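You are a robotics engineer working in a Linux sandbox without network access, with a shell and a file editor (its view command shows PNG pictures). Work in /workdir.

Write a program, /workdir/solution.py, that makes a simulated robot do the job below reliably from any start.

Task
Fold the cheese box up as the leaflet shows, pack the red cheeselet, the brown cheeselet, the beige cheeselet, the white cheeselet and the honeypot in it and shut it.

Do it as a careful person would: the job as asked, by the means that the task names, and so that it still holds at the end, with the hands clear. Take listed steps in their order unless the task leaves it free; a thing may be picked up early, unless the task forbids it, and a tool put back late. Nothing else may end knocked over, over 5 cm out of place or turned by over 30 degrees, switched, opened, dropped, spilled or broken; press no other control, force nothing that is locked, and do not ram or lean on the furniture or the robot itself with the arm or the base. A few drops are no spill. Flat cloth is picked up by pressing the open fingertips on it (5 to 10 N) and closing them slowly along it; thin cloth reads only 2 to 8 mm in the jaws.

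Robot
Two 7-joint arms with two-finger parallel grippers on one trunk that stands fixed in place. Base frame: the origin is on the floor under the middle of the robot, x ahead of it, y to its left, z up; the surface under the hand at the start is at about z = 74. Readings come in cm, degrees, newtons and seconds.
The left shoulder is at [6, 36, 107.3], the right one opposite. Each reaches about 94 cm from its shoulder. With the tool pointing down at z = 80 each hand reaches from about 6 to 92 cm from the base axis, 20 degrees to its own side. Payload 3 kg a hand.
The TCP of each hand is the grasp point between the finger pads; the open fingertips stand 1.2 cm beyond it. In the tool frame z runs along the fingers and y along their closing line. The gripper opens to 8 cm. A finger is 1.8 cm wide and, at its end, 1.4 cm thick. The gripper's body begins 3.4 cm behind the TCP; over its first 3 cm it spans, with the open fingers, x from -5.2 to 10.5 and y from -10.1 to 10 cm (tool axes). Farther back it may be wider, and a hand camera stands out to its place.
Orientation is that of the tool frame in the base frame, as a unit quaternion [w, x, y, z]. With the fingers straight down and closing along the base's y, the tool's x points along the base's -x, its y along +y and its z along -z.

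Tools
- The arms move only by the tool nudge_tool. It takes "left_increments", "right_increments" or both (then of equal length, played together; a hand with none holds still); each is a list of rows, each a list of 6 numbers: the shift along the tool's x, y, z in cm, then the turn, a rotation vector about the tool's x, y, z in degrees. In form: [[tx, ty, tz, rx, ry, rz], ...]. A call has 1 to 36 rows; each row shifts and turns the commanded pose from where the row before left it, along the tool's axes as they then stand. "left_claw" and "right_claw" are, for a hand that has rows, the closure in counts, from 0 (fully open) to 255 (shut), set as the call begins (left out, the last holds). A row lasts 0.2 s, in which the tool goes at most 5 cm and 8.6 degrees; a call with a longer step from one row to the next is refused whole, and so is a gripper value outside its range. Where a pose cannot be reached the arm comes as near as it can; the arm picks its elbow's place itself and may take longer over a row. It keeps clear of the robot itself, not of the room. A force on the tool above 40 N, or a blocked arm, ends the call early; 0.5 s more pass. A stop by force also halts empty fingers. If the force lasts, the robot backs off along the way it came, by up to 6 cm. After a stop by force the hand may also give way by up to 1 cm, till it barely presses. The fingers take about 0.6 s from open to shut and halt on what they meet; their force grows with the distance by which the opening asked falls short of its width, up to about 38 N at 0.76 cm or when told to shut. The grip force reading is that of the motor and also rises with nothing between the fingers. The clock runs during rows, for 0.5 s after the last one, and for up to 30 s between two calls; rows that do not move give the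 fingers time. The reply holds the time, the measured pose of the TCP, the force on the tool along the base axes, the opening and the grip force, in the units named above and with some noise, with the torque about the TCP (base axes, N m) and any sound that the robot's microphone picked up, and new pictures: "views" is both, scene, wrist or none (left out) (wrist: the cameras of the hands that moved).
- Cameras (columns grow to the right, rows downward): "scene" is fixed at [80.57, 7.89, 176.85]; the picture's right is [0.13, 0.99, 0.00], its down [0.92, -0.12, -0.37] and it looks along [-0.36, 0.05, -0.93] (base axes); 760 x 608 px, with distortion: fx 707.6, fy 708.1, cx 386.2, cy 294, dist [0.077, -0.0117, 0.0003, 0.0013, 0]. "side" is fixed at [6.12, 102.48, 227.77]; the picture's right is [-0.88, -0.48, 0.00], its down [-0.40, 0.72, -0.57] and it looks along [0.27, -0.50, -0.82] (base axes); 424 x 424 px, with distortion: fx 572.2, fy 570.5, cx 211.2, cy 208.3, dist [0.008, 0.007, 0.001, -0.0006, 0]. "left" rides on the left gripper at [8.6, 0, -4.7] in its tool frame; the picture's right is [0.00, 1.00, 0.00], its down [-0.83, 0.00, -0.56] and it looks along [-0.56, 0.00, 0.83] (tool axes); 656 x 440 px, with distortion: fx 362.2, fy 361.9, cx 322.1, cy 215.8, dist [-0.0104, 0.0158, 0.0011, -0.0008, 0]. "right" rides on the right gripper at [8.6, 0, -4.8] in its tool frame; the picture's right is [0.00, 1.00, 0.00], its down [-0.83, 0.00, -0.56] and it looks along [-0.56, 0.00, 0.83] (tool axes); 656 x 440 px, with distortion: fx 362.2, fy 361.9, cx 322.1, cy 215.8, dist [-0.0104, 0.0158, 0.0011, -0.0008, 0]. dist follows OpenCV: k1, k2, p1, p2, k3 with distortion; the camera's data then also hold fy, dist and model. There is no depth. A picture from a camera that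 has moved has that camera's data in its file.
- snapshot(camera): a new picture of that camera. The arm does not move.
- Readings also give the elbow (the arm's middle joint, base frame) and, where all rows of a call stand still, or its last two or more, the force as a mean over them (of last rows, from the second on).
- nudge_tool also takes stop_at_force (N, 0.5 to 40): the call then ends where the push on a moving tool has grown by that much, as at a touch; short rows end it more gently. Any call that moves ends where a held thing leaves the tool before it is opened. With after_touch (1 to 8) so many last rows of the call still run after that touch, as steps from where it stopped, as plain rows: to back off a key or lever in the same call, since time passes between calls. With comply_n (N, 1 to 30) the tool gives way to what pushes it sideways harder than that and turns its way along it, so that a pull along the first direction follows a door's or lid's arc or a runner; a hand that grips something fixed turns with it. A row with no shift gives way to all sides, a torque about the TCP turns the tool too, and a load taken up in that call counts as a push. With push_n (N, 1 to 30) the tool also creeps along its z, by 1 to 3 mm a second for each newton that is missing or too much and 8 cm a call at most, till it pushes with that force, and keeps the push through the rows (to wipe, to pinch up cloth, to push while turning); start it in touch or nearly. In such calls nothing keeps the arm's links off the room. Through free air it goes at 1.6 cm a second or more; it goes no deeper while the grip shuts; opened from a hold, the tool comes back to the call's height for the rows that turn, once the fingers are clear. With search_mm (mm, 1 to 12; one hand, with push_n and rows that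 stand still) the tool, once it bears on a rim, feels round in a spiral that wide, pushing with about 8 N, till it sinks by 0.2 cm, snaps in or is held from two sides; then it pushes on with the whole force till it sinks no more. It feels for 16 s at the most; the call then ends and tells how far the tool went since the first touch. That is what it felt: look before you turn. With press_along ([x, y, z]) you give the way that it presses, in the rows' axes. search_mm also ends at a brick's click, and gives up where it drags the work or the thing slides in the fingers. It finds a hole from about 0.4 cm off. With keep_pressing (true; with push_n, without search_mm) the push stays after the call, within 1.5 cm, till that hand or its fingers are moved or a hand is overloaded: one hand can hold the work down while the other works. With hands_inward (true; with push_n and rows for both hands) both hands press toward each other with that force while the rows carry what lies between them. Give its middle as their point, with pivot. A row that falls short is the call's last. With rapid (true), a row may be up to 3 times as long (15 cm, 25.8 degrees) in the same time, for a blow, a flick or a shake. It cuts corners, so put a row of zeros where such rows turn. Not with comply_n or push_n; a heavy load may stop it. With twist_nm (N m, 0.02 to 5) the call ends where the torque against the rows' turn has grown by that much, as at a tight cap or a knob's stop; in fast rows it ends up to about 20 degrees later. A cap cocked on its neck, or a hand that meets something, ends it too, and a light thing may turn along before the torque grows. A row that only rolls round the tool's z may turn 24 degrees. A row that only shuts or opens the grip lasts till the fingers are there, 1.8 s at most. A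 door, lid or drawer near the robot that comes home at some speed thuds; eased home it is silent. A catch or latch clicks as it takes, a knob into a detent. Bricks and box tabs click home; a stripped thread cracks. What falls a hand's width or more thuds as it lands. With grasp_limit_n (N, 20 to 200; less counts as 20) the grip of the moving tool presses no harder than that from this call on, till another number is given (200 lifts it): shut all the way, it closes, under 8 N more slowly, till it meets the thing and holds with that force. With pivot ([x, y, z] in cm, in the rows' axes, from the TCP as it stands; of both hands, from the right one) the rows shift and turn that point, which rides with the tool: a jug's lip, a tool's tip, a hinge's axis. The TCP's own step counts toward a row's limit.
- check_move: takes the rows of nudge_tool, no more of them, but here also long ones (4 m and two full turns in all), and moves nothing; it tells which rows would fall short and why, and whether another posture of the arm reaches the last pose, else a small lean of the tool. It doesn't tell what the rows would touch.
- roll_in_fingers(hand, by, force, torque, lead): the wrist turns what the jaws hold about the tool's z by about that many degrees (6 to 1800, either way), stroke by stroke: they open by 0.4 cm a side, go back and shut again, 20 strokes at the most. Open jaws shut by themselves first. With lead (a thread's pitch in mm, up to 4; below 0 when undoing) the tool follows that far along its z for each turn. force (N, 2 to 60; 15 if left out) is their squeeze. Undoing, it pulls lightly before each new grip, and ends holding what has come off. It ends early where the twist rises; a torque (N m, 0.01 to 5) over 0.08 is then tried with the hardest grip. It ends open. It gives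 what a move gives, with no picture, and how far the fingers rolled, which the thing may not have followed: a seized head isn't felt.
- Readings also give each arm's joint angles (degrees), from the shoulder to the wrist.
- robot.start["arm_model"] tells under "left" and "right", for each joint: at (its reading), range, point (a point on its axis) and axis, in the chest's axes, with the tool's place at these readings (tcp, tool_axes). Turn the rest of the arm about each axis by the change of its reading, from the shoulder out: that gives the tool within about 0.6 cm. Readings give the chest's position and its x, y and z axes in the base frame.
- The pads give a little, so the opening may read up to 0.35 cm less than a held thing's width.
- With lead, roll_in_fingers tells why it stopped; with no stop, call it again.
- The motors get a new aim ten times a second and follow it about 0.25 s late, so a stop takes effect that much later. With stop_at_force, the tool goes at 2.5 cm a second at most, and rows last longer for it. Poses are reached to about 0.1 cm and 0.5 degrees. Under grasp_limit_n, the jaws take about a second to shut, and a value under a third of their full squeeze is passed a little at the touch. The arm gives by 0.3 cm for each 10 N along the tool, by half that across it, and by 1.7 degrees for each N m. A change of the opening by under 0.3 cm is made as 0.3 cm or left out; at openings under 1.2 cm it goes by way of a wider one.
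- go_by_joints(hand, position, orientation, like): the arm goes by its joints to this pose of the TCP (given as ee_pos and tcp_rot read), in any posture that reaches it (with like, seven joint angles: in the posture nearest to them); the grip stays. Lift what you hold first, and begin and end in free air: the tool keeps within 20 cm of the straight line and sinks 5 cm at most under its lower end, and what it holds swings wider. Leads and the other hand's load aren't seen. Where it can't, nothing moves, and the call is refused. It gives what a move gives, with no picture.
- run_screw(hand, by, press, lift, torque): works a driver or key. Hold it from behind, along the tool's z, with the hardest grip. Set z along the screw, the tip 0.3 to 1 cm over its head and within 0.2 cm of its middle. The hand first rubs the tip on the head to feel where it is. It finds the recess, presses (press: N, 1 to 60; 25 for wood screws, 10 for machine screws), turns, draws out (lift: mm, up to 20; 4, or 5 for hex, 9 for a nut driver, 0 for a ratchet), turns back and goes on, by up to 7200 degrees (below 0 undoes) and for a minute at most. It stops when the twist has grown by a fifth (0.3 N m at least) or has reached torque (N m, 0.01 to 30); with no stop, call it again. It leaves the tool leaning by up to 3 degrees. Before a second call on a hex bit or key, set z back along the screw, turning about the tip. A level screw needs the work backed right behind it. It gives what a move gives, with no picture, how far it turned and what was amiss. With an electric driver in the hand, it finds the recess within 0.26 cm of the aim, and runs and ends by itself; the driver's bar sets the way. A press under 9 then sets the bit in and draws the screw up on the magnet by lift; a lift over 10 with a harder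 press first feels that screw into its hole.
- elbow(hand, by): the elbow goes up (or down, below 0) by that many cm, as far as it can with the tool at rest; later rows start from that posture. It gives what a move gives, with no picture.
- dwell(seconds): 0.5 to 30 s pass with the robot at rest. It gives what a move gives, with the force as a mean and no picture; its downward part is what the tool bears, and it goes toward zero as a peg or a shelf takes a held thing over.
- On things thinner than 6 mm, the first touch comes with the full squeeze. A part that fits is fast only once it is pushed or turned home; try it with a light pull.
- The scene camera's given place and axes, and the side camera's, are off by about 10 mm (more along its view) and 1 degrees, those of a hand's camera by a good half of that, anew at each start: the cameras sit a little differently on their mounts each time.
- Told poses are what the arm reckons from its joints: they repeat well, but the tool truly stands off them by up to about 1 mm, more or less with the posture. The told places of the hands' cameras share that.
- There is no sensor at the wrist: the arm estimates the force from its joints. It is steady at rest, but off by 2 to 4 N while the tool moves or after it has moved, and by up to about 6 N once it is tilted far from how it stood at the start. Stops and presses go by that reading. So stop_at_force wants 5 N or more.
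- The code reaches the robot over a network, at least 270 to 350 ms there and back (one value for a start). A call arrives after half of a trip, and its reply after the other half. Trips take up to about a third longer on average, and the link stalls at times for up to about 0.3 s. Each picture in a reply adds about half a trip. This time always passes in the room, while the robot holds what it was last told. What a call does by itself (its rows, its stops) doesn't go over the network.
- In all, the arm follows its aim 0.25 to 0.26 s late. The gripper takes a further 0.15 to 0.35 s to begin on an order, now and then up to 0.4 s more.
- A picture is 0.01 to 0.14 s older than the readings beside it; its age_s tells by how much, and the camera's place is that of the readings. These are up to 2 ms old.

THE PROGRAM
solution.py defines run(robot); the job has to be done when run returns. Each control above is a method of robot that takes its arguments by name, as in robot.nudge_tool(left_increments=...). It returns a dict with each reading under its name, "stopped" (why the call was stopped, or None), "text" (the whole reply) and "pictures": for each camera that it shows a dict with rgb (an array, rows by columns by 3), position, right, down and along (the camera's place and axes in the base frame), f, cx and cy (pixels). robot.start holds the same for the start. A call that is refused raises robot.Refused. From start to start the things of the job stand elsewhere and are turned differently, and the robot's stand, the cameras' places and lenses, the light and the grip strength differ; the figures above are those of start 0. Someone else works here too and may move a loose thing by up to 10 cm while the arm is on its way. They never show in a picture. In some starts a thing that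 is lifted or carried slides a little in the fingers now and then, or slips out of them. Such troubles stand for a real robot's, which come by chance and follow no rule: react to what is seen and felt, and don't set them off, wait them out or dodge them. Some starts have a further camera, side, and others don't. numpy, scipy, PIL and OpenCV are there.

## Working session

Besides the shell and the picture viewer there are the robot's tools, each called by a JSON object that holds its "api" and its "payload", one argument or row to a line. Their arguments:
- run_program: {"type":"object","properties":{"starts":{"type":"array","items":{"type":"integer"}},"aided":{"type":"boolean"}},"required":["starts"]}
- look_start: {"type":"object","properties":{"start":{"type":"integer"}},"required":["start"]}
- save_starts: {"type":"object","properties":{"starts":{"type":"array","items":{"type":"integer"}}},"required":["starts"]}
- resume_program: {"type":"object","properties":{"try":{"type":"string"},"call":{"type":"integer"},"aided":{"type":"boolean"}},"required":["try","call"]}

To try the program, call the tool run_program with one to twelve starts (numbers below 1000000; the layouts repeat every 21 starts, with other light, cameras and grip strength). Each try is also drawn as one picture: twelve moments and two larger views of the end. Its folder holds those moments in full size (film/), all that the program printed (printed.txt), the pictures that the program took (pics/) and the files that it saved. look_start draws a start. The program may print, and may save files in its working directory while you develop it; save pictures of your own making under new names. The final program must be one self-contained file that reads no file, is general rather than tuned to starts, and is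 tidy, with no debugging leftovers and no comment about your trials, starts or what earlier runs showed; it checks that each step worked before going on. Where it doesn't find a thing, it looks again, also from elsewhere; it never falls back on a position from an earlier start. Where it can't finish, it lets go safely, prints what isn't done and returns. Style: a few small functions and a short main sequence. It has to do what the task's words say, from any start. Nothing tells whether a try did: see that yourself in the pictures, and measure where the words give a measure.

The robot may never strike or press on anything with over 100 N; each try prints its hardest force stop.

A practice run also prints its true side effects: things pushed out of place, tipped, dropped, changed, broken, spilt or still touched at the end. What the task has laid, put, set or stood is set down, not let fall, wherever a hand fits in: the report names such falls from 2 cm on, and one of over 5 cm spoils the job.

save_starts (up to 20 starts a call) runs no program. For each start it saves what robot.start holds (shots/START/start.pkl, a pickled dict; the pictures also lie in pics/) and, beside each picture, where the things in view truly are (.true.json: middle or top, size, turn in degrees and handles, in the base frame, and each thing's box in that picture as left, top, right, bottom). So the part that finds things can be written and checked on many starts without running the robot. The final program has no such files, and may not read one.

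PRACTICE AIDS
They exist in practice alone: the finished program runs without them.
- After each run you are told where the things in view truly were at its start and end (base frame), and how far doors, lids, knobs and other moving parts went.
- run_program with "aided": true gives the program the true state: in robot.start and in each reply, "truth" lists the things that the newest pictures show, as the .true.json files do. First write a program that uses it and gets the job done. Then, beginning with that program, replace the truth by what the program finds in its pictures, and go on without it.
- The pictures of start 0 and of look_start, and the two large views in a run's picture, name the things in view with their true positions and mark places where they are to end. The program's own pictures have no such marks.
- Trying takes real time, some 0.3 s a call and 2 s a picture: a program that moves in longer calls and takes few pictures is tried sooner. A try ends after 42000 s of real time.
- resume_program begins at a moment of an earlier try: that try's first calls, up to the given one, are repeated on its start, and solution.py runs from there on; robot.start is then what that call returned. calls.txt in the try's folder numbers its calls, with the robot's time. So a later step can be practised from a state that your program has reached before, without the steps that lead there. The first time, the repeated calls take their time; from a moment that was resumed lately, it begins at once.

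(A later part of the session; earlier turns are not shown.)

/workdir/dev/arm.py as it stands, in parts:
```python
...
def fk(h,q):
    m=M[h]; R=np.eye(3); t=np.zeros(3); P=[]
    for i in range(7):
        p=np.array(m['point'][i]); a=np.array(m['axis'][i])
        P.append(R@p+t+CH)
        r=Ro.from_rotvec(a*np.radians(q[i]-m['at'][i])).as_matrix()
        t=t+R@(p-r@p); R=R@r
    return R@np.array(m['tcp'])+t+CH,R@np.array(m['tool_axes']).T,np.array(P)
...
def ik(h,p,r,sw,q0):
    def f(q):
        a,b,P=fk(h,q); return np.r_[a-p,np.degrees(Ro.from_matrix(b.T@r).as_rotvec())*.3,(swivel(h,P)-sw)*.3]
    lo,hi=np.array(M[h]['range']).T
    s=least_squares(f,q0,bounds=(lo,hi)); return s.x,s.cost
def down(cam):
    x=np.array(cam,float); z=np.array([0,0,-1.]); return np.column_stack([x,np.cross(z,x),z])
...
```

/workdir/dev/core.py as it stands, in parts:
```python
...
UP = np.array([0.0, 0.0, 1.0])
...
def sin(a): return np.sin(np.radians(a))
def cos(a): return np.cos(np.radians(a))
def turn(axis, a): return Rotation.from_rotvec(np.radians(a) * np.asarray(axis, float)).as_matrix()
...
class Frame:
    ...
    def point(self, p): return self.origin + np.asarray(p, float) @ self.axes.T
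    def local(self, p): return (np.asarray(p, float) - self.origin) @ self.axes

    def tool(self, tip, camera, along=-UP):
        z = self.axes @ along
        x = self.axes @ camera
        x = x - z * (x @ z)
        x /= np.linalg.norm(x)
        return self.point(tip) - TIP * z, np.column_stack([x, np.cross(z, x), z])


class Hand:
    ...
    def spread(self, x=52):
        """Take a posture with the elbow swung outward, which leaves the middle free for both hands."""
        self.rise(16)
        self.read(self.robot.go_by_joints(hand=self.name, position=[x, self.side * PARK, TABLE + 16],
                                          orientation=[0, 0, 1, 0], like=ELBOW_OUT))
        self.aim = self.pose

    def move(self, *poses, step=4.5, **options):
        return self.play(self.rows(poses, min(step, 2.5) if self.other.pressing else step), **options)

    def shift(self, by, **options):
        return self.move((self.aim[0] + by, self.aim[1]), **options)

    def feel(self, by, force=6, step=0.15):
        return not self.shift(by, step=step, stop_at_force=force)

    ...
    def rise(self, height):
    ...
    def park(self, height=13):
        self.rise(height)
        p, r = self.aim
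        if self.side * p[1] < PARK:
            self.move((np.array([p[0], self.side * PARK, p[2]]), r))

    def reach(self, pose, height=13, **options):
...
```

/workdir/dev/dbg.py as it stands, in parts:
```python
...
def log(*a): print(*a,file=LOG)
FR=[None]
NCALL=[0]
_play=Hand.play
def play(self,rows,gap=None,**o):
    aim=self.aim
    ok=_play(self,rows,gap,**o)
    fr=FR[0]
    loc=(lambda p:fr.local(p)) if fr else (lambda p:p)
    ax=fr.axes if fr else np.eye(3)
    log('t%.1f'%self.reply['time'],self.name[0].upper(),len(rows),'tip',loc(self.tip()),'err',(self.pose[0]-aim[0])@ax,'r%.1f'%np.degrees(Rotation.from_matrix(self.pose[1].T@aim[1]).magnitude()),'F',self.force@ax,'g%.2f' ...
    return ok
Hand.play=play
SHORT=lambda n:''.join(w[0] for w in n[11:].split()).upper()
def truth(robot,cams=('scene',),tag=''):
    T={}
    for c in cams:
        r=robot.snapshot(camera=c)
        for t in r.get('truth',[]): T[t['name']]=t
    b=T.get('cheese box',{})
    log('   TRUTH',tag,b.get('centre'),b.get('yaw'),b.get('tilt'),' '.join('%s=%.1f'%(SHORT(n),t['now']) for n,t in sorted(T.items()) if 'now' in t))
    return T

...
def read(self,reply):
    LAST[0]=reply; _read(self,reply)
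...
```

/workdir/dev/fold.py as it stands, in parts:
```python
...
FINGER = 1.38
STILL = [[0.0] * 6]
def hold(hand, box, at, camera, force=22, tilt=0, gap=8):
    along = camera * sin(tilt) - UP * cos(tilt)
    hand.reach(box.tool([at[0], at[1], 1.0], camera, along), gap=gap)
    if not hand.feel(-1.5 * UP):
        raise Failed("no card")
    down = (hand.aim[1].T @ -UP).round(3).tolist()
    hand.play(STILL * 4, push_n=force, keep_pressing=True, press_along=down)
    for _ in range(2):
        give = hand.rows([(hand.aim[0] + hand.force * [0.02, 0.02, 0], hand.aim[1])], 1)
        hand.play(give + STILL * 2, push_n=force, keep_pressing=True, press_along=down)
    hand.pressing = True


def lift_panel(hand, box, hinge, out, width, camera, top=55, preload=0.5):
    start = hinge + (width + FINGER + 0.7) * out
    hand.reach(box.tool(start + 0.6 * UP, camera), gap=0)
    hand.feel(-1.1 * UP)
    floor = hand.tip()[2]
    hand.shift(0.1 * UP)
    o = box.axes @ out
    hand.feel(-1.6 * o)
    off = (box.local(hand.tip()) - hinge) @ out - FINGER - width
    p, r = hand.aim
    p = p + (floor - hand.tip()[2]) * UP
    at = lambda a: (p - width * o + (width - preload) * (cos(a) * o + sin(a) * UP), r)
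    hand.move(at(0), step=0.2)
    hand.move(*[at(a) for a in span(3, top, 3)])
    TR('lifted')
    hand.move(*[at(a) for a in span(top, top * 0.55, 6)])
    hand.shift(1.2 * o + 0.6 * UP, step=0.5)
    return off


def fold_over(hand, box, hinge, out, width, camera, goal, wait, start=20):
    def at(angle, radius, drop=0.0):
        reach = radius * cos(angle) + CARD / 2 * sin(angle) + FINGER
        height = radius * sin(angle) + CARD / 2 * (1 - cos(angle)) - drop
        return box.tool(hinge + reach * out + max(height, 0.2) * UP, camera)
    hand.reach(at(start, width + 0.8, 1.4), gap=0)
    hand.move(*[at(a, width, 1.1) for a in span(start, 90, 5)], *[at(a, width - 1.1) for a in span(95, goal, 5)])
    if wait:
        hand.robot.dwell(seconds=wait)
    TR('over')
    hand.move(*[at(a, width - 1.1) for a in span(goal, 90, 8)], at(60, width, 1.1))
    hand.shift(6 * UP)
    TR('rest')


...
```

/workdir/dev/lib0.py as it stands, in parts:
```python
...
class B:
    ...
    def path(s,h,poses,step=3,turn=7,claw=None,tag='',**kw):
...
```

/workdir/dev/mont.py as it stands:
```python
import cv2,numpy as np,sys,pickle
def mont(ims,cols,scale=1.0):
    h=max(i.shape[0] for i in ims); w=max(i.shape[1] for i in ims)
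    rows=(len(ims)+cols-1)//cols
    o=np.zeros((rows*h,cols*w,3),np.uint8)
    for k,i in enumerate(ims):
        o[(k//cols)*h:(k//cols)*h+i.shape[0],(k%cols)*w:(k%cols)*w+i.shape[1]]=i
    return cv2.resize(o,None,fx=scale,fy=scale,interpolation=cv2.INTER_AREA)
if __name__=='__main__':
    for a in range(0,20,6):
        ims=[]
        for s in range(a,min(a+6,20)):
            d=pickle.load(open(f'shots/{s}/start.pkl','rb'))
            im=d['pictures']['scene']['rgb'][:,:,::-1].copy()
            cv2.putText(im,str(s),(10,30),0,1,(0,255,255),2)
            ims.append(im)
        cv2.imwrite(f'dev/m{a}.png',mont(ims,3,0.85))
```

```bash
cd /workdir && dev/lg | cut -c1-400
```

```text
RES CLEARANCE 0.6 left [-0.01 12.44  2.95]
t374.8 L 2 tip [-0.26 12.61  0.73] err [-0.24  0.16 -0.97] r0.5 F [ 0.7   2.07 -0.8 ] g7.96 E [ 29  38 130] oF [ 1.34 -1.36  4.5 ]   
RES CLEARANCE 0.6 left [-0.26 12.61 14.25]
t376.3 L 3 tip [-0.28 12.62 13.03] err [-0.02  0.01  0.03] r0.1 F [0.69 1.87 0.2 ] g7.96 E [ 19  37 137] oF [0.8  0.06 1.4 ]   
t377.8 R 1 tip [-0.05 -8.54  1.09] err [-0.04 -0.02 -0.11] r1.1 F [-0.21 -0.19  4.1 ] g2.47 E [ 14  -8 122] oF [-0.32  1.72  0.4 ]   
   TRUTH g2.2 [51.6, 5.6, 74.1] 3.0 0 BW=0.0 FW=88.8 IW=64.1 LBE=75.0 LFE=89.5 LS=89.9 RBE=76.0 RS=89.9 WT=95.5
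t379.7 R 2 tip [-0.03 -8.67  1.1 ] err [-0.03  0.14  0.1 ] r0.5 F [-1.19  2.46  8.4 ] g2.06 E [ 14  -8 122] oF [-0.33  1.42  0.4 ]   
t381.6 R 5 tip [-0.04 -8.78  1.07] err [-0.03  0.03  0.07] r0.5 F [-0.1  0.   7.7] g1.80 E [ 14  -8 122] oF [-0.34  1.32  0.3 ]   
   TRUTH g0 [51.6, 5.6, 74.1] 3.0 0 BW=0.0 FW=90.5 IW=92.3 LBE=75.0 LFE=90.0 LS=88.6 RBE=76.0 RS=88.6 WT=75.3
RES time: 381.6
left_ee_pos: [50.72, 18.46, 88.3]
left_tcp_rot: [-0.001, -0.024, 1.0, 0.0]
left_ft_force: [-0.4, 1.3, 0.3]
left_mean force: [-0.34, 1.42, 0.4]
left_moment: [-0.1, -0.16, -0.07]
left_finger_gap: 7.96
left_grasp_force: 0.0
left_joint angles: [-32.1, 12.5, 51.7, 140.7, -18.2, 32.9, 37.1]
left_elbow: [19.51, 36.77, 136.99]
right_ee_pos: [51.98, -2.86, 76.32]
right_tcp_rot: [-0.001, -0.024, 1.0, -0.004]
right_ft_force: [-0.1, 0.0, 7.7]
right_mean force: [0.04, 0.15, 7.77]
right_moment: [0.55, 0.35, 0.12]
right_finger_gap: 1.8
right_grasp_force: 20.9
right_joint angles: [-93.1, -52.3, 130.3, 116.4, 61.2, 43.1, -5.0]
right_elbow: [13.8, -8.09, 122.4]
right joints allow a turn about the tool's z of: [120.0, -230.0]
chest position: [0.01, -0.01, 107.28]
chest axes: [[1.0, 0.0, 0.0001], [0.0, 1.0, 0.0], [-0.0001, 0.0, 1.0]]
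stops so far: 1, the hardest at 40 N
t385.0 R 1 tip [-0.11 -8.97  1.11] err [-0.1  -0.14  0.11] r1.4 F [0.33 0.69 0.5 ] g3.04 E [ 14  -8 122] oF [-0.45  1.02  0.3 ]   
   TRUTH open [51.6, 5.8, 74.2] 3.0 0 BW=-0.0 FW=89.6 IW=101.2 LBE=74.9 LFE=89.6 LS=88.6 RBE=75.9 RS=88.6 WT=77.8
RES CLEARANCE 1.2 right [ 0.   -8.8  14.25]
t387.0 R 3 tip [-0.13 -8.67 12.78] err [-0.13  0.16 -0.22] r1.4 F [-0.29  0.31  1.  ] g3.04 E [ 10 -11 128] oF [-0.13  1.41  0.5 ]   
   TRUTH end [51.6, 5.8, 74.2] 3.0 0 BW=-0.0 FW=89.6 IW=101.2 LBE=74.9 LFE=89.6 LS=88.6 RBE=75.9 RFE=89.6 RS=88.6 WT=77.8
```

```bash
cd /workdir && ls runs/031_start15/pics | tail -8; grep -il -E "click|sound" runs/031_start15/*.txt; python3 - <<'EOF'
import sys,glob; sys.path.insert(0,'dev')
from mont import *
f=sorted(glob.glob('runs/031_start15/pics/*.png'))[-6:]
print(f)
cv2.imwrite('dev/a.png',mont([cv2.imread(x) for x in (f[0],f[1],f[4],f[5])],2))
EOF
```

```text
208_right.json
208_right.png
210_scene.json
210_scene.png
211_left.json
211_left.png
212_right.json
212_right.png
['runs/031_start15/pics/202_right.png', 'runs/031_start15/pics/206_right.png', 'runs/031_start15/pics/208_right.png', 'runs/031_start15/pics/210_scene.png', 'runs/031_start15/pics/211_left.png', 'runs/031_start15/pics/212_right.png']
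```

View /workdir/dev/a.png

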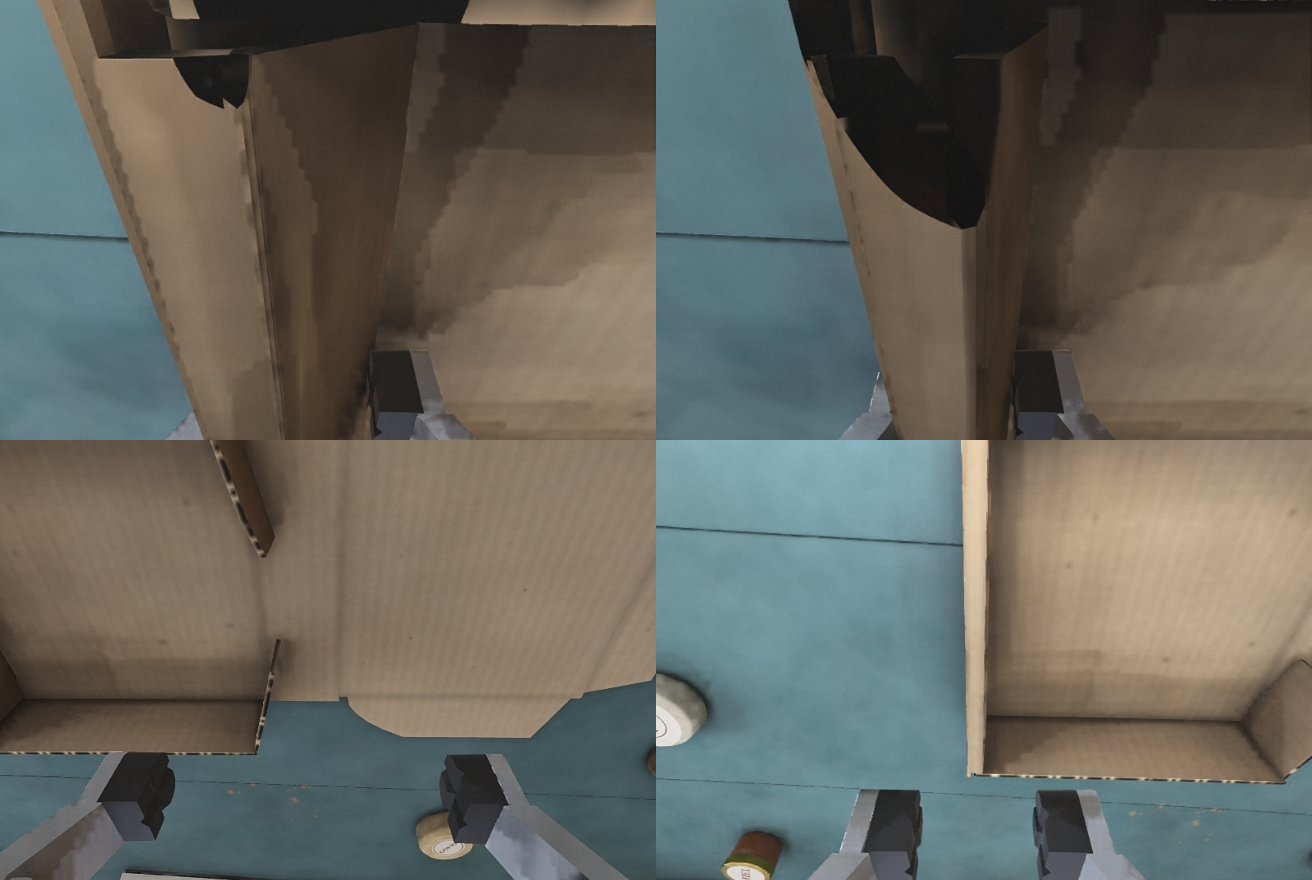

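```bash
cd /workdir
python3 - <<'EOF'
s=open('/workdir/dev/dbg.py').read()
a=s.index("self.reply.get('sound','')"); b=s.index("\n",a)
s=s[:a]+"odd(self.reply))"+s[b:]
s=s.replace("_play=Hand.play","""def odd(r): return [l for l in r['text'].split('\\n') if not l.startswith(('time','left_','right_','chest','stops so far','left joints','right joints','stopped','STOP','truth','picture')) and l.strip() and 'pics/' not in l and not (r['stopped'] and r['stopped'][:30] in l)] or ''
_play=Hand.play""")
s=s.replace("        for t in r.get('truth',[])","        if odd(r): log('RES snap',str(odd(r))[:200])\n        for t in r.get('truth',[])")
s=s.replace("SHORT=lambda n:''.join(w[0] for w in n[11:].split()).upper()","SHORT=lambda n:'LID' if n[11:]=='lid' else 'FLAP' if 'flap' in n else ''.join(w[0] for w in n[11:].split()).upper()")
open('/workdir/dev/dbg.py','w').write(s)
s=open('/workdir/dev/fold.py').read()
s=s.replace("    start = hinge + (width + FINGER + 0.7) * out","    FINGER = 0.9 if abs(camera @ out) > 0.5 else 1.38\n    start = hinge + (width + FINGER + 0.7) * out")
s=s.replace("wait, start=20):\n","wait, start=20):\n    FINGER = 0.9 if abs(camera @ out) > 0.5 else 1.38\n")
open('/workdir/dev/fold.py','w').write(s)
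EOF
tail -2 runs/031_start15/calls.txt; cat > dev/exp.py <<'EOF'
def run(robot):
    global TR
    K,F=Hand(robot,'left'),Hand(robot,'right'); L,R=K,F; K.other,F.other=F,K
    box=Frame([51.6,5.8,74.0],[cos(2.7),sin(2.7),0],[-sin(2.7),cos(2.7),0]); FR[0]=box
    W=[F]
    TR=lambda tag:truth(robot,[W[0].name],tag)
    K.park(); F.park(); F.spread(); K.spread()
    hold(K,box,(5.5,26),U)
    log('off',lift_panel(F,box,np.array([-8.2,22,0]),-U,3.85,-V))
    K.rise(13); F.rise(13); K.shift(12*V); W[0]=K
    hold(F,box,(-5.5,22),-U)
    log('off',lift_panel(K,box,np.array([8.2,26,0]),U,3.85,V))
    F.rise(13); K.rise(13); K.shift(12*V)
    hold(F,box,(0,12.4),-U)
    for s in (1,-1):
        fold_over(K,box,np.array([s*8.2,28.5,0]),s*U,3.85,V,165,0)
    log('off',lift_panel(K,box,np.array([0,31.37,0]),V,3.98,V))
    fold_over(K,box,np.array([0,31.37,0]),V,3.98,V,150,0)
    F.rise(13); K.rise(13)
    truth(robot,['scene','left','right'],'end')
EOF
dev/mk
```

```text
171 387.8 s snapshot
172 388.4 s snapshot
```

{"api": "resume_program", "payload": {
  "try": "031_start15",
  "call": 170,
  "aided": true
}}

```text
start 15: the program crashed; ended at 500 s after 48 calls; force stops 0; side effects: none; picture: runs/032_start15/film.png
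truly, at the start (base frame, cm): cheese box middle [51.5, 5.8, 74.1], turned 3.0 degrees; red cheeselet middle [44.6, 47.6, 75.2], turned 106.0 degrees; cheese box inside top [51.5, 6.0, 74.3], turned 3.0 degrees; brown cheeselet middle [63.6, 48.2, 75.2], turned 24.0 degrees; beige cheeselet middle [75.3, 31.6, 75.2], turned 150.0 degrees; white cheeselet middle [60.9, -23.9, 75.2], turned -144.0 degrees; honeypot middle [79.2, -22.6, 75.5], turned 165.0 degrees; cheese box wall top middle [52.1, -8.6, 74.1], turned to -0.0 degrees (shut 90.0, open 0.0); cheese box front wall middle [52.0, -5.8, 74.1], turned to -0.0 degrees (shut 90.0, open 0.0); cheese box inner wall middle [52.2, -11.3, 74.1], turned to 0.0 degrees (shut 90.0, open 0.0); cheese box left front ear middle [40.9, -6.4, 74.1], turned to -0.0 degrees (shut 90.0, open 0.0); cheese box left lid wing middle [40.4, 28.4, 74.1], turned to 0.0 degrees (shut 90.0, open 0.0); cheese box left side middle [40.4, 5.3, 74.1], turned to 0.0 degrees (shut 90.0, open 0.0); cheese box right front ear middle [63.1, -5.4, 74.1], turned to -0.0 degrees (shut 90.0, open 0.0); cheese box lid middle [50.5, 28.5, 74.1], turned to 0.0 degrees (shut 90.0, open 0.0); cheese box lid flap middle [50.0, 39.1, 74.1], turned to 0.0 degrees (shut 90.0, open 0.0)
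truly, at the end (base frame, cm): cheese box middle [51.7, 5.9, 74.2], turned 3.0 degrees; red cheeselet middle [44.6, 47.6, 75.2], turned 106.0 degrees; cheese box inside top [51.6, 6.0, 74.3], turned 3.0 degrees; brown cheeselet middle [63.6, 48.2, 75.2], turned 24.0 degrees; beige cheeselet middle [75.3, 31.6, 75.2], turned 150.0 degrees; white cheeselet middle [60.9, -23.9, 75.2], turned -144.0 degrees; honeypot middle [79.2, -22.6, 75.5], turned 165.0 degrees; cheese box left lid wing middle [40.2, 28.3, 74.2], turned to 0.1 degrees (shut 90.0, open 0.0); cheese box lid middle [50.3, 28.6, 74.1], turned to 0.0 degrees (shut 90.0, open 0.0); cheese box left back ear middle [45.1, 15.0, 76.7], turned to 74.9 degrees (shut 90.0, open 0.0); cheese box back wall middle [51.0, 17.5, 74.2], turned to -0.0 degrees (shut 90.0, open 0.0); cheese box lid flap middle [49.7, 39.2, 74.2], turned to 0.1 degrees (shut 90.0, open 0.0); cheese box right lid wing middle [60.3, 29.5, 74.8], turned to 20.7 degrees (shut 90.0, open 0.0); cheese box right back ear middle [57.1, 15.7, 76.7], turned to 75.9 degrees (shut 90.0, open 0.0); cheese box left side middle [43.0, 5.4, 76.6], turned to 88.7 degrees (shut 90.0, open 0.0); cheese box right side middle [60.4, 6.4, 76.6], turned to 88.7 degrees (shut 90.0, open 0.0)
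truly, parts that move: cheese box wall top turns from 90 (shut) to 0 (open) degrees: -0 at the start, -0 to 97.2 on the way, 80.5 at the end; cheese box front wall turns from 90 (shut) to 0 (open) degrees: -0 at the start, -0 to 90.5 on the way, 89.5 at the end; cheese box inner wall turns from 90 (shut) to 0 (open) degrees: 0 at the start, 0 to 101.3 on the way, 101.2 at the end; cheese box left front ear turns from 90 (shut) to 0 (open) degrees: -0 at the start, -0 to 90 on the way, 89.6 at the end; cheese box left lid wing turns from 90 (shut) to 0 (open) degrees: 0 at the start, 0 to 0.1 on the way, 0.1 at the end; cheese box left side turns from 90 (shut) to 0 (open) degrees: 0 at the start, 0 to 90.1 on the way, 88.7 at the end; cheese box right front ear turns from 90 (shut) to 0 (open) degrees: -0 at the start, -0 to -0 on the way, -0 at the end; cheese box lid turns from 90 (shut) to 0 (open) degrees: 0 at the start, 0 to 0 on the way, 0 at the end
Traceback (most recent call last):
  File "solution.py", line 275, in run
    hold(F,box,(0,12.4),-U)
    ~~~~^^^^^^^^^^^^^^^^^^^
  File "solution.py", line 200, in hold
    raise Failed("no card")
<run_path>.Failed: no card
```

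```bash
cd /workdir && dev/tr 200 | sed -E 's/ [LR][BF]E=[0-9.]*//g'; dev/lg | grep -E "limit|reach|click" | cut -c1-300
```

```text
t435.4 R 19 tip [-12.69 21.02 15.25] err [-0.49 -0.05 0.11] r0.0 F [-0.59 0.23 1.7 ] g0.00 E [ 28 -19 124] oF [-1.2 -0.04 22.9 ] 
RES snap ['taken']
 TRUTH lifted [51.6, 5.8, 74.2] 3.0 0 LS=88.7 RS=88.7
t439.4 R 3 tip [-14.83 21.01 14.79] err [ 0.07 -0.02 0. ] r0.0 F [0.41 0.28 0. ] g0.00 E [ 28 -19 124] oF [-0.7 -0.07 22.1 ] 
off 0.699749061699237
t479.3 L 3 tip [13.4 25.99 0.09] err [0.41 0.04 0.13] r0.6 F [10.49 -0.49 0.3 ] g0.00 E [ 31 30 127] oF [-2.81 -2.17 22.5 ] 
RES CLEARANCE 1.5 left [11.55 25.94 3.95]
t485.1 L 19 tip [12.11 26.07 2.95] err [0.54 0.13 0.25] r0.7 F [11.76 3.05 2.3 ] g0.00 E [ 26 14 121] oF [-4.11 -2.21 23. ] 
RES snap ['taken']
 TRUTH lifted [51.7, 6.1, 74.2] 3.0 0 LS=88.7 RLW=44.3 RS=88.7
t489.1 L 3 tip [13.83 26.01 2.17] err [ 0.11 0.06 -0.08] r0.0 F [ 0.35 -1.02 -0.3 ] g0.00 E [ 27 15 120] oF [-3.58 -1.53 22.1 ] 
off 0.047088335875529186
t422.6 R 40 tip [-14.26  21.07  13.04] err [-0.13 -0.92 12.44] r0.4 F [ 0.6  -0.03  1.3 ] g0.00 E [ 29 -18 123] oF [-0.63 -0.67 22.4 ]  ['right hand out of reach, approached as far as the arm can: row 35 (row 35: the arm would meet the other arm; short by 0.9 cm and 0.0 degrees)']
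t429.1 R 11 tip [-14.13  21.07  12.54] err [-1.47 -0.01  0.5 ] r0.2 F [-0.81 -0.26  1.1 ] g0.00 E [ 29 -18 123] oF [-0.99  0.15 22.8 ]  ['heard: click, click']
t441.8 L 3 tip [ 5.16 26.08  1.33] err [ -0.02   0.02 -11.67] r0.0 F [ 0.16 -0.91 -0.1 ] g7.96 E [ 24  61 117] oF [0.5  0.08 0.2 ]  ['left hand out of reach, approached as far as the arm can: row 1 (row 1: the arm would meet the other arm; short by 3.5 cm and 0.0 degrees)']
t491.8 R 3 tip [-5.56 21.87  5.69] err [-0.05  0.   -7.31] r0.1 F [0.25 0.99 0.9 ] g8.00 E [ 29 -15 116] oF [-0.23 -0.59  0.5 ]  ['right hand out of reach, approached as far as the arm can: row 2 (row 2: the arm would meet the other arm; short by 3.1 cm and 0.0 degrees)']
t496.1 R 2 tip [-5.52 21.9  10.44] err [ 0.03  0.03 -2.56] r0.0 F [0.73 0.67 0.6 ] g8.00 E [ 29 -16 119] oF [-1.18  0.46  0.  ]  ['right hand out of reach, approached as far as the arm can: row 2 (row 2: the arm would meet the other arm; short by 2.6 cm and 0.0 degrees)']
t497.2 R 6 tip [-5.52 21.9  10.42] err [-5.52  9.5   9.42] r0.4 F [0.63 0.57 0.7 ] g8.00 E [ 29 -16 119] oF [-1.28  0.46  0.1 ]  ['right hand out of reach, approached as far as the arm can: row 1 (row 1: the arm would meet the other arm; short by 3.8 cm and 0.0 degrees)']
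```

```bash
cd /workdir
sed -i "s/'STOP','truth'/'STOP','taken','truth'/" dev/dbg.py
cat > dev/exp.py <<'EOF'
def run(robot):
    global TR
    K,F=Hand(robot,'left'),Hand(robot,'right'); L,R=K,F; K.other,F.other=F,K
    box=Frame([51.6,5.8,74.0],[cos(2.7),sin(2.7),0],[-sin(2.7),cos(2.7),0]); FR[0]=box
    W=[F]
    TR=lambda tag:truth(robot,[W[0].name],tag)
    K.park(); F.park(); F.spread(); K.spread()
    F.reach(box.tool([-16,22,4],-U),gap=0)
    hold(K,box,(5.5,26),U)
    log('off',lift_panel(F,box,np.array([-8.2,22,0]),-U,3.85,-U))
    K.rise(5); K.reach(box.tool([16,26,4],U),height=5,gap=0); W[0]=K
    hold(F,box,(-5.5,22),-U)
    log('off',lift_panel(K,box,np.array([8.2,26,0]),U,3.85,U))
    F.rise(6); K.rise(6); K.shift(12*V)
    hold(F,box,(0,12.4),-U)
    for s in (1,-1):
        fold_over(K,box,np.array([s*8.2,28.5,0]),s*U,3.85,V,165,0)
    log('off',lift_panel(K,box,np.array([0,31.37,0]),V,3.98,V))
    fold_over(K,box,np.array([0,31.37,0]),V,3.98,V,150,0)
    F.rise(13); K.rise(13)
    truth(robot,['scene','left','right'],'end')
EOF
python3 - <<'EOF'
s=open('/workdir/dev/fold.py').read()
s=s.replace("camera, along), gap=gap)","camera, along), gap=gap, height=7)")
s=s.replace("hand.reach(box.tool(start + 0.6 * UP, camera), gap=0)","hand.reach(box.tool(start + 0.6 * UP, camera), gap=0, height=6)")
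open('/workdir/dev/fold.py','w').write(s)
EOF
dev/mk
```

```text
(no output)
```

{"api": "resume_program", "payload": {
  "try": "031_start15",
  "call": 170,
  "aided": true
}}

```text
start 15: the program ran to its end; ended at 567 s after 88 calls; force stops 0; side effects: none; picture: runs/033_start15/film.png
truly, at the start (base frame, cm): cheese box middle [51.5, 5.8, 74.1], turned 3.0 degrees; red cheeselet middle [44.6, 47.6, 75.2], turned 106.0 degrees; cheese box inside top [51.5, 6.0, 74.3], turned 3.0 degrees; brown cheeselet middle [63.6, 48.2, 75.2], turned 24.0 degrees; beige cheeselet middle [75.3, 31.6, 75.2], turned 150.0 degrees; white cheeselet middle [60.9, -23.9, 75.2], turned -144.0 degrees; honeypot middle [79.2, -22.6, 75.5], turned 165.0 degrees; cheese box wall top middle [52.1, -8.6, 74.1], turned to -0.0 degrees (shut 90.0, open 0.0); cheese box front wall middle [52.0, -5.8, 74.1], turned to -0.0 degrees (shut 90.0, open 0.0); cheese box inner wall middle [52.2, -11.3, 74.1], turned to 0.0 degrees (shut 90.0, open 0.0); cheese box left front ear middle [40.9, -6.4, 74.1], turned to -0.0 degrees (shut 90.0, open 0.0); cheese box left lid wing middle [40.4, 28.4, 74.1], turned to 0.0 degrees (shut 90.0, open 0.0); cheese box left side middle [40.4, 5.3, 74.1], turned to 0.0 degrees (shut 90.0, open 0.0); cheese box right front ear middle [63.1, -5.4, 74.1], turned to -0.0 degrees (shut 90.0, open 0.0); cheese box lid middle [50.5, 28.5, 74.1], turned to 0.0 degrees (shut 90.0, open 0.0); cheese box lid flap middle [50.0, 39.1, 74.1], turned to 0.0 degrees (shut 90.0, open 0.0)
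truly, at the end (base frame, cm): cheese box middle [51.5, 5.6, 74.2], turned 3.0 degrees; red cheeselet middle [44.6, 47.6, 75.2], turned 106.0 degrees; cheese box inside top [51.5, 5.7, 74.3], turned 3.0 degrees; brown cheeselet middle [63.6, 48.2, 75.2], turned 24.0 degrees; beige cheeselet middle [75.3, 31.6, 75.2], turned 150.0 degrees; white cheeselet middle [60.9, -23.9, 75.2], turned -144.0 degrees; honeypot middle [79.2, -22.6, 75.5], turned 165.0 degrees; cheese box left back ear middle [45.0, 14.8, 76.7], turned to 74.8 degrees (shut 90.0, open 0.0); cheese box right back ear middle [57.0, 15.4, 76.7], turned to 75.9 degrees (shut 90.0, open 0.0); cheese box lid flap middle [49.8, 38.9, 74.2], turned to 1.2 degrees (shut 90.0, open 0.0); cheese box back wall middle [50.9, 17.2, 74.1], turned to -0.0 degrees (shut 90.0, open 0.0); cheese box lid middle [50.3, 28.3, 74.1], turned to 0.0 degrees (shut 90.0, open 0.0); cheese box left side middle [42.8, 5.1, 76.6], turned to 88.7 degrees (shut 90.0, open 0.0); cheese box right side middle [60.2, 6.0, 76.6], turned to 88.7 degrees (shut 90.0, open 0.0); cheese box left lid wing middle [40.2, 28.1, 74.2], turned to 0.2 degrees (shut 90.0, open 0.0); cheese box right lid wing middle [60.4, 29.1, 74.2], turned to 0.1 degrees (shut 90.0, open 0.0)
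truly, parts that move: cheese box wall top turns from 90 (shut) to 0 (open) degrees: -0 at the start, -0 to 77.8 on the way, 77.8 at the end; cheese box front wall turns from 90 (shut) to 0 (open) degrees: -0 at the start, -0 to 89.6 on the way, 89.6 at the end; cheese box inner wall turns from 90 (shut) to 0 (open) degrees: 0 at the start, 0 to 101.2 on the way, 101.2 at the end; cheese box left front ear turns from 90 (shut) to 0 (open) degrees: -0 at the start, -0 to -0 on the way, -0 at the end; cheese box left lid wing turns from 90 (shut) to 0 (open) degrees: 0 at the start, 0 to 0.9 on the way, 0.2 at the end; cheese box left side turns from 90 (shut) to 0 (open) degrees: 0 at the start, 0 to 88.7 on the way, 88.7 at the end; cheese box right front ear turns from 90 (shut) to 0 (open) degrees: -0 at the start, -0 to 89.6 on the way, 89.6 at the end; cheese box lid turns from 90 (shut) to 0 (open) degrees: 0 at the start, 0 to 0 on the way, 0 at the end
```

```bash
cd /workdir && dev/tr 200 | sed -E 's/ [LR][BF]E=[0-9.]*//g'; dev/lg | grep -E "limit|reach|click" | cut -c1-300
```

```text
t397.5 L 1 tip [ 0.23 22.21 16.03] err [ 0.06 -0. 0.03] r0.2 F [-0.28 0.41 0.5 ] g7.96 E [ 14 34 139] oF [0.33 0.69 0.4 ] 
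RES CLEARANCE 1.3 right [-16. 22. 5.25]
t434.9 R 19 tip [-12.19 22.08 1.53] err [-1.02 0.01 -1.2 ] r0.1 F [ 0.88 -0.34 -0.2 ] g0.00 E [ 21 -10 120] oF [ 1.48 -0.37 21.2 ] ['heard: click, click']
 TRUTH lifted [51.7, 5.8, 74.2] 3.0 0 LLW=0.9 LS=88.7 RS=88.7
t438.0 R 3 tip [-13.39 22.08 2.14] err [-0. -0. 0.01] r0.2 F [0.71 0.17 1. ] g0.00 E [ 21 -10 121] oF [ 1.48 -0.47 21.2 ] 
off 0.14976271056910306
t467.8 L 19 tip [13.62 25.93 0.81] err [ 1.88 0.01 -1.82] r0.0 F [1.51 0.23 0.1 ] g0.00 E [ 28 60 112] oF [-2.15 -1. 22.3 ] 
 TRUTH lifted [51.7, 5.9, 74.2] 3.0 0 LLW=0.9 LS=88.7 RS=88.7
t470.9 L 3 tip [14.8 25.93 1.46] err [-0.02 -0.01 0.05] r0.0 F [0.2 0.09 0. ] g0.00 E [ 29 59 112] oF [-1.96 -1.31 22.5 ] 
off 0.7163385531637512
t493.3 L 21 tip [13.99 28.56 0.23] err [-0.01 0.06 0.03] r0.1 F [-0.59 0.23 0.1 ] g0.00 E [ 28 59 115] oF [-1.73 -2.62 23. ] 
RES CLEARANCE 0.8 left [ 6.96 28.5 2.26]
t500.2 L 30 tip [ 6.95 28.58 1.07] err [-0.02 0.07 0.06] r0.1 F [0.5 0.08 0.5 ] g0.00 E [ 24 61 118] oF [-1.23 -2.75 22.4 ] 
 TRUTH over [51.7, 5.8, 74.1] 3.0 0 LLW=0.9 LS=88.7 RS=88.7
RES CLEARANCE 0.8 left [11.63 28.5 3.56]
t505.5 L 3 tip [11.61 28.6 8.37] err [-0.03 0.09 0.06] r0.1 F [ 0.09 -0.3 -0.9 ] g0.00 E [ 25 60 120] oF [-0.91 -2.36 21.9 ] 
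 TRUTH rest [51.7, 5.8, 74.1] 3.0 0 LLW=0.9 LS=88.7 RS=88.7
t513.4 L 18 tip [-14.07 28.55 0.26] err [-0.07 0.05 0.06] r0.2 F [ 0.88 -0.44 1. ] g0.00 E [ 23 42 134] oF [-2.14 -2.9 23.3 ] 
RES CLEARANCE 0.8 left [-6.96 28.5 2.26]
t520.4 L 30 tip [-7.02 28.56 1.11] err [-0.05 0.06 0.1 ] r0.2 F [ 1.09 -0.25 2. ] g0.00 E [ 24 43 134] oF [-1.01 -2.35 22.3 ] 
 TRUTH over [51.7, 5.8, 74.1] 3.0 0 LS=88.7 RS=88.7
RES CLEARANCE 0.8 left [-11.63 28.5 3.56]
t525.9 L 3 tip [-11.71 28.57 8.32] err [-0.07 0.07 0.01] r0.1 F [-0.54 -0.78 -0.6 ] g0.00 E [ 12 32 139] oF [-0.47 -1.38 21.6 ] 
 TRUTH rest [51.7, 5.8, 74.1] 3.0 0 LS=88.7 RS=88.7
t541.2 L 19 tip [-0.1 34.37 2.68] err [-0.03 -0.01 -0.12] r0.1 F [ 1.2 -0.06 0.4 ] g0.00 E [ 23 47 133] oF [-1.24 -3.04 22.1 ] 
 TRUTH lifted [51.7, 5.7, 74.1] 3.0 0 LS=88.7 FLAP=0.9 RS=88.7
t545.3 L 3 tip [-0.12 36.54 2.27] err [-0.05 -0.05 -0.03] r0.1 F [ 1.59 -0.18 -1.2 ] g0.00 E [ 23 48 132] oF [-1.36 -3.44 22.6 ] 
off 0.11541917332537688
t555.9 L 27 tip [-0.02 29.82 1.62] err [-0.03 -0.03 -0.1 ] r0.3 F [0.65 0.97 0.6 ] g0.00 E [ 25 46 132] oF [-1.25 -3.14 22.3 ] 
 TRUTH over [51.7, 5.7, 74.1] 3.0 0 LS=88.7 FLAP=1.2 RS=88.7
t560.9 L 3 tip [-0.04 34.35 8.35] err [-0.05 -0.04 -0.07] r0.4 F [ 1.18 -0.36 1. ] g0.00 E [ 19 45 136] oF [-0.58 -1.67 21.3 ] 
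 TRUTH rest [51.7, 5.7, 74.1] 3.0 0 LS=88.7 FLAP=1.2 RS=88.7
t565.6 L 2 tip [-0.02 34.35 12.85] err [-0.03 -0.04 -0.15] r0.4 F [ 0.42 0.38 -0.1 ] g0.00 E [ 15 40 138] oF [0.61 0.17 1.3 ] 
 TRUTH end [51.5, 5.6, 74.2] 3.0 0 LS=88.7 FLAP=1.2 RS=88.7
t405.5 R 20 tip [-16.28  14.9   12.94] err [-0.28 -7.1   8.94] r0.5 F [-0.1  0.   1.1] g0.00 E [ 26 -22 129] oF [-1.13 -0.55  0.1 ]  ['right hand out of reach, approached as far as the arm can: row 16 (row 16: the arm would meet the other arm; short by 2.9 cm and 0.0 degrees)']
t434.9 R 19 tip [-12.19  22.08   1.53] err [-1.02  0.01 -1.2 ] r0.1 F [ 0.88 -0.34 -0.2 ] g0.00 E [ 21 -10 120] oF [ 1.48 -0.37 21.2 ]  ['heard: click, click']
t436.5 R 6 tip [-12.19  22.08   1.53] err [-0.04  0.01 -0.15] r0.1 F [ 0.88 -0.34 -0.2 ] g0.00 E [ 21 -10 120] oF [ 1.48 -0.37 21.1 ]  ['right hand out of reach, approached as far as the arm can: row 1 (row 1: the arm would meet the other arm; short by 1.6 cm and 0.0 degrees)']
t469.4 L 7 tip [13.62 25.93  0.81] err [ 0.91  0.01 -0.77] r0.0 F [1.52 0.33 0.1 ] g0.00 E [ 28  60 112] oF [-2.25 -1.1  22.2 ]  ['left hand out of reach, approached as far as the arm can: row 1 (row 1: the arm would meet the other arm; short by 1.3 cm and 0.0 degrees)']
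```

```bash
cd /workdir
cd dev && cat > guard.py <<'EOF'
from arm import *
def R2(t): return np.array([[np.cos(np.radians(t)),-np.sin(np.radians(t)),0],[np.sin(np.radians(t)),np.cos(np.radians(t)),0],[0,0,1]])
def segs(h,tip,cam,sw):
    s=1 if h=='left' else -1
    a=np.degrees(np.arctan2(cam[1]*s,-cam[0])); a=a if a>-100 else a+360
    q,e=ik(h,np.array(tip)+[0,0,1.25],down(cam),sw,np.array([20-sw*.8,45,sw,120,-sw,40,np.clip(40+sw-a,-200,110)],float))
    p,r,P=fk(h,q); t=np.array(tip,float)
    L=lambda a,b:np.linspace(a,b,12)
    return dict(arm=np.r_[L(P[2],P[3]),L(P[3],P[4]),L(P[4],t+[0,0,22]),L(t+[0,0,15],t+[0,0,26])],hand=L(t+[0,0,8]-7*r[:,1],t+[0,0,8]+7*r[:,1]),e=e,E=P[3],q=q)
def dist(a,b): return np.linalg.norm(a[:,None]-b[None],axis=2).min()
def gap(A,B): return dist(A['arm'],B['arm']),min(dist(A['arm'],B['hand']),dist(A['hand'],B['arm']))
if __name__=='__main__':
    np.set_printoptions(precision=1,suppress=True,linewidth=200)
    U,V=np.eye(3)[:2]
    def case(o,th,l,lc,ls,r,rc,rs,tag=''):
        M=R2(th); o=np.array([*o,74.])
        A=segs('left',o+M@l,M@lc,ls); B=segs('right',o+M@r,M@rc,rs)
        print(tag,np.array(gap(A,B)),A['E'].round(),B['E'].round(),'q7',A['q'][6].round(),B['q'][6].round(),'%.1f %.1f'%(A['e'],B['e']))
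    o=(51.6,5.8)
    case(o,2.7,[5.5,26,.3],U,52,[-12.19,22.08,1.5],-U,-8,'blk1')
    case(o,2.7,[13.6,26,.8],U,55,[-5.5,22,.3],-U,15,'blk2')
    case(o,2.7,[5.5,26,.3],U,52,[-14.26,21.07,13],-V,18,'blk3')
    case(o,2.7,[4.5,2,.3],U,55,[-12.9,-2,3.6],-V,20,'ok1')
    case(o,2.7,[13,2.2,3.7],V,45,[-4.5,-2,.3],-U,20,'ok2')
    for th in (0,15,25):
      for x0 in (42,63):
        for y0 in (-11,11):
          for sw in (0,35):
            case((x0,y0),th,[6,2,.3],U,sw,[-11.7,-2,2.8],-V,sw,f'{th} {x0} {y0} {sw} a')
            case((x0,y0),th,[11.7,2,2.8],V,sw,[-6,-2,.3],-U,sw,f'{th} {x0} {y0} {sw} b')
EOF
python3 guard.py | awk 'NR<=5 || / b /'
```

```text
blk1 [16.9 18.6] [ 26.  59. 119.] [ 17.  -8. 120.] q7 -124.0 54.0 0.0 0.0
blk2 [16.4 20. ] [ 29.  57. 116.] [ 26. -11. 115.] q7 -131.0 65.0 0.0 0.0
blk3 [19.3 13.4] [ 26.  59. 119.] [ 23. -16. 126.] q7 -124.0 -16.0 0.0 0.0
ok1 [17.9 11.7] [ 36.  45. 116.] [ 28. -28. 130.] q7 -105.0 -12.0 0.0 0.0
ok2 [17.3 11.9] [ 36.  41. 119.] [ 31. -27. 126.] q7 -29.0 68.0 0.0 0.0
0 42 -11 0 b [15.1 12.3] [ 26.  17. 125.] [ 21. -25. 134.] q7 -47.0 37.0 0.0 0.0
0 42 -11 35 b [18.1 12.3] [ 35.  28. 120.] [ 30. -44. 128.] q7 -18.0 94.0 0.0 0.0
0 42 11 0 b [11.9 12.3] [ 26.  26. 131.] [ 19. -16. 129.] q7 -64.0 56.0 0.0 0.0
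0 42 11 35 b [17.8 12.3] [ 32.  43. 126.] [ 33. -28. 124.] q7 -24.0 97.0 0.0 0.0
0 63 -11 0 b [13.1 12.4] [ 33.  18. 103.] [ 29. -26. 129.] q7 -57.0 24.0 0.8 0.0
0 63 -11 35 b [13.2 12.4] [ 33.  18. 103.] [ 34. -42. 123.] q7 -57.0 63.0 0.8 0.0
0 63 11 0 b [ 9.7 12.3] [ 35.  26. 119.] [ 28. -17. 122.] q7 -72.0 41.0 0.0 0.0
0 63 11 35 b [13.9 12.3] [ 37.  36. 116.] [ 36. -27. 118.] q7 -50.0 68.0 0.0 0.0
15 42 -11 0 b [17.  12.3] [ 26.  18. 127.] [ 21. -25. 134.] q7 -33.0 20.0 0.0 0.0
15 42 -11 35 b [18.2 12.3] [ 35.  30. 122.] [ 30. -45. 128.] q7 -2.0 77.0 0.0 0.0
15 42 11 0 b [14.2 12.3] [ 26.  28. 132.] [ 20. -17. 130.] q7 -52.0 40.0 0.0 0.0
15 42 11 35 b [18.2 12.3] [ 31.  45. 126.] [ 33. -29. 124.] q7 -10.0 81.0 0.0 0.0
15 63 -11 0 b [15.7 12.3] [ 34.  19. 107.] [ 29. -26. 129.] q7 -43.0 8.0 0.0 0.0
15 63 -11 35 b [16.9 12.3] [ 35.  21. 106.] [ 34. -43. 123.] q7 -34.0 46.0 0.0 0.0
15 63 11 0 b [12.7 12.3] [ 34.  28. 121.] [ 28. -17. 122.] q7 -59.0 25.0 0.0 0.0
15 63 11 35 b [16.7 12.3] [ 37.  39. 117.] [ 36. -28. 118.] q7 -35.0 52.0 0.0 0.0
25 42 -11 0 b [17.8 12.3] [ 25.  19. 128.] [ 22. -26. 134.] q7 -24.0 8.0 0.0 0.0
25 42 -11 35 b [18.2 12.3] [ 35.  32. 123.] [ 29. -46. 128.] q7 9.0 65.0 0.0 0.0
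25 42 11 0 b [15.6 12.3] [ 25.  28. 133.] [ 20. -17. 130.] q7 -43.0 29.0 0.0 0.0
25 42 11 35 b [18.2 12.3] [ 30.  47. 127.] [ 33. -29. 124.] q7 0.0 70.0 0.0 0.0
25 63 -11 0 b [16.9 12.3] [ 34.  19. 112.] [ 29. -27. 128.] q7 -34.0 -4.0 0.0 0.0
25 63 -11 35 b [18.  12.3] [ 36.  24. 110.] [ 34. -43. 123.] q7 -20.0 35.0 0.0 0.0
25 63 11 0 b [14.5 12.3] [ 34.  28. 122.] [ 29. -18. 122.] q7 -50.0 14.0 0.0 0.0
25 63 11 35 b [17.7 12.3] [ 36.  40. 118.] [ 36. -28. 118.] q7 -25.0 41.0 0.0 0.0
```

```bash
cd /workdir
cat >> dev/fold.py <<'EOF'


def drag(hand, box, goal, at, camera, force=10):
    hold(hand, box, at, camera, force=force)
    p, r = hand.aim
    q, m = box.local(p), box.axes.T @ r
    angle = np.degrees(Rotation.from_matrix(goal.axes @ box.axes.T).as_rotvec()[2])
    way = [(p + (goal.point(q) - p) * t, turn(UP, angle * t) @ r) for t in np.linspace(0, 1, 12)[1:]]
    hand.move(*way, step=1.2, push_n=force)
    hand.rise(7)
EOF
cat > dev/exp.py <<'EOF'
def tbox(robot):
    b=truth(robot,['scene','left','right'],'box')['cheese box']; y=b['yaw']
    FR[0]=Frame([*b['centre'][:2],74.0],[cos(y),sin(y),0],[-sin(y),cos(y),0]); return FR[0]
def run(robot):
    global TR
    K,F=Hand(robot,'left'),Hand(robot,'right'); L,R=K,F; K.other,F.other=F,K
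    box=Frame([51.6,5.8,74.0],[cos(2.7),sin(2.7),0],[-sin(2.7),cos(2.7),0]); FR[0]=box
    W=[F]
    TR=lambda tag:truth(robot,[W[0].name],tag)
    K.park()
    F.move(box.tool([0,-8.8,7],-U),gap=0); F.feel(-2.5*UP,force=15); TR('pressed'); F.play(STILL*4,push_n=20); TR('20N'); F.pressing=True
    F.park(); F.spread(); K.spread()
    goal=Frame([50,-6,74.0],[cos(20),sin(20),0],[-sin(20),cos(20),0])
    drag(K,box,goal,(0,21),U)
    box=tbox(robot)
EOF
dev/mk
```

```text
(no output)
```

{"api": "resume_program", "payload": {
  "try": "031_start15",
  "call": 170,
  "aided": true
}}

```text
start 15: the program ran to its end; ended at 432 s after 24 calls; force stops 0; side effects: none; picture: runs/034_start15/film.png
truly, at the start (base frame, cm): cheese box middle [51.5, 5.8, 74.1], turned 3.0 degrees; red cheeselet middle [44.6, 47.6, 75.2], turned 106.0 degrees; cheese box inside top [51.5, 6.0, 74.3], turned 3.0 degrees; brown cheeselet middle [63.6, 48.2, 75.2], turned 24.0 degrees; beige cheeselet middle [75.3, 31.6, 75.2], turned 150.0 degrees; white cheeselet middle [60.9, -23.9, 75.2], turned -144.0 degrees; honeypot middle [79.2, -22.6, 75.5], turned 165.0 degrees; cheese box wall top middle [52.1, -8.6, 74.1], turned to -0.0 degrees (shut 90.0, open 0.0); cheese box front wall middle [52.0, -5.8, 74.1], turned to -0.0 degrees (shut 90.0, open 0.0); cheese box inner wall middle [52.2, -11.3, 74.1], turned to 0.0 degrees (shut 90.0, open 0.0); cheese box left front ear middle [40.9, -6.4, 74.1], turned to -0.0 degrees (shut 90.0, open 0.0); cheese box left lid wing middle [40.4, 28.4, 74.1], turned to 0.0 degrees (shut 90.0, open 0.0); cheese box left side middle [40.4, 5.3, 74.1], turned to 0.0 degrees (shut 90.0, open 0.0); cheese box right front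 ear middle [63.1, -5.4, 74.1], turned to -0.0 degrees (shut 90.0, open 0.0); cheese box lid middle [50.5, 28.5, 74.1], turned to 0.0 degrees (shut 90.0, open 0.0); cheese box lid flap middle [50.0, 39.1, 74.1], turned to 0.0 degrees (shut 90.0, open 0.0)
truly, at the end (base frame, cm): cheese box middle [49.2, -1.5, 74.2], turned 13.0 degrees; red cheeselet middle [44.6, 47.6, 75.2], turned 106.0 degrees; cheese box inside top [49.1, -1.4, 74.3], turned 13.0 degrees; brown cheeselet middle [63.6, 48.2, 75.2], turned 24.0 degrees; beige cheeselet middle [75.3, 31.6, 75.2], turned 150.0 degrees; white cheeselet middle [60.9, -23.9, 75.2], turned -144.0 degrees; honeypot middle [79.2, -22.6, 75.5], turned 165.0 degrees; cheese box left back ear middle [41.1, 6.4, 76.6], turned to 74.8 degrees (shut 90.0, open 0.0); cheese box back wall middle [46.5, 9.8, 74.2], turned to -0.0 degrees (shut 90.0, open 0.0); cheese box lid middle [44.0, 20.6, 74.1], turned to 0.0 degrees (shut 90.0, open 0.0); cheese box right back ear middle [52.9, 9.1, 76.6], turned to 75.8 degrees (shut 90.0, open 0.0); cheese box left lid wing middle [34.1, 18.6, 74.2], turned to 0.1 degrees (shut 90.0, open 0.0); cheese box right lid wing middle [53.8, 23.2, 74.2], turned to 0.1 degrees (shut 90.0, open 0.0); cheese box left side middle [40.7, -3.5, 76.6], turned to 89.0 degrees (shut 90.0, open 0.0); cheese box lid flap middle [41.6, 31.0, 74.2], turned to 0.0 degrees (shut 90.0, open 0.0); cheese box right side middle [57.6, 0.5, 76.6], turned to 89.0 degrees (shut 90.0, open 0.0)
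truly, parts that move: cheese box wall top turns from 90 (shut) to 0 (open) degrees: -0 at the start, -0 to 86.8 on the way, 86.8 at the end; cheese box front wall turns from 90 (shut) to 0 (open) degrees: -0 at the start, -0 to 89.6 on the way, 89.4 at the end; cheese box inner wall turns from 90 (shut) to 0 (open) degrees: 0 at the start, 0 to 101.2 on the way, 92.3 at the end; cheese box left front ear turns from 90 (shut) to 0 (open) degrees: -0 at the start, -0 to 89.6 on the way, 89.6 at the end; cheese box left lid wing turns from 90 (shut) to 0 (open) degrees: 0 at the start, 0 to 0.1 on the way, 0.1 at the end; cheese box left side turns from 90 (shut) to 0 (open) degrees: 0 at the start, 0 to 89 on the way, 89 at the end; cheese box right front ear turns from 90 (shut) to 0 (open) degrees: -0 at the start, -0 to 89.6 on the way, 89.6 at the end; cheese box lid turns from 90 (shut) to 0 (open) degrees: 0 at the start, 0 to 0 on the way, 0 at the end
```

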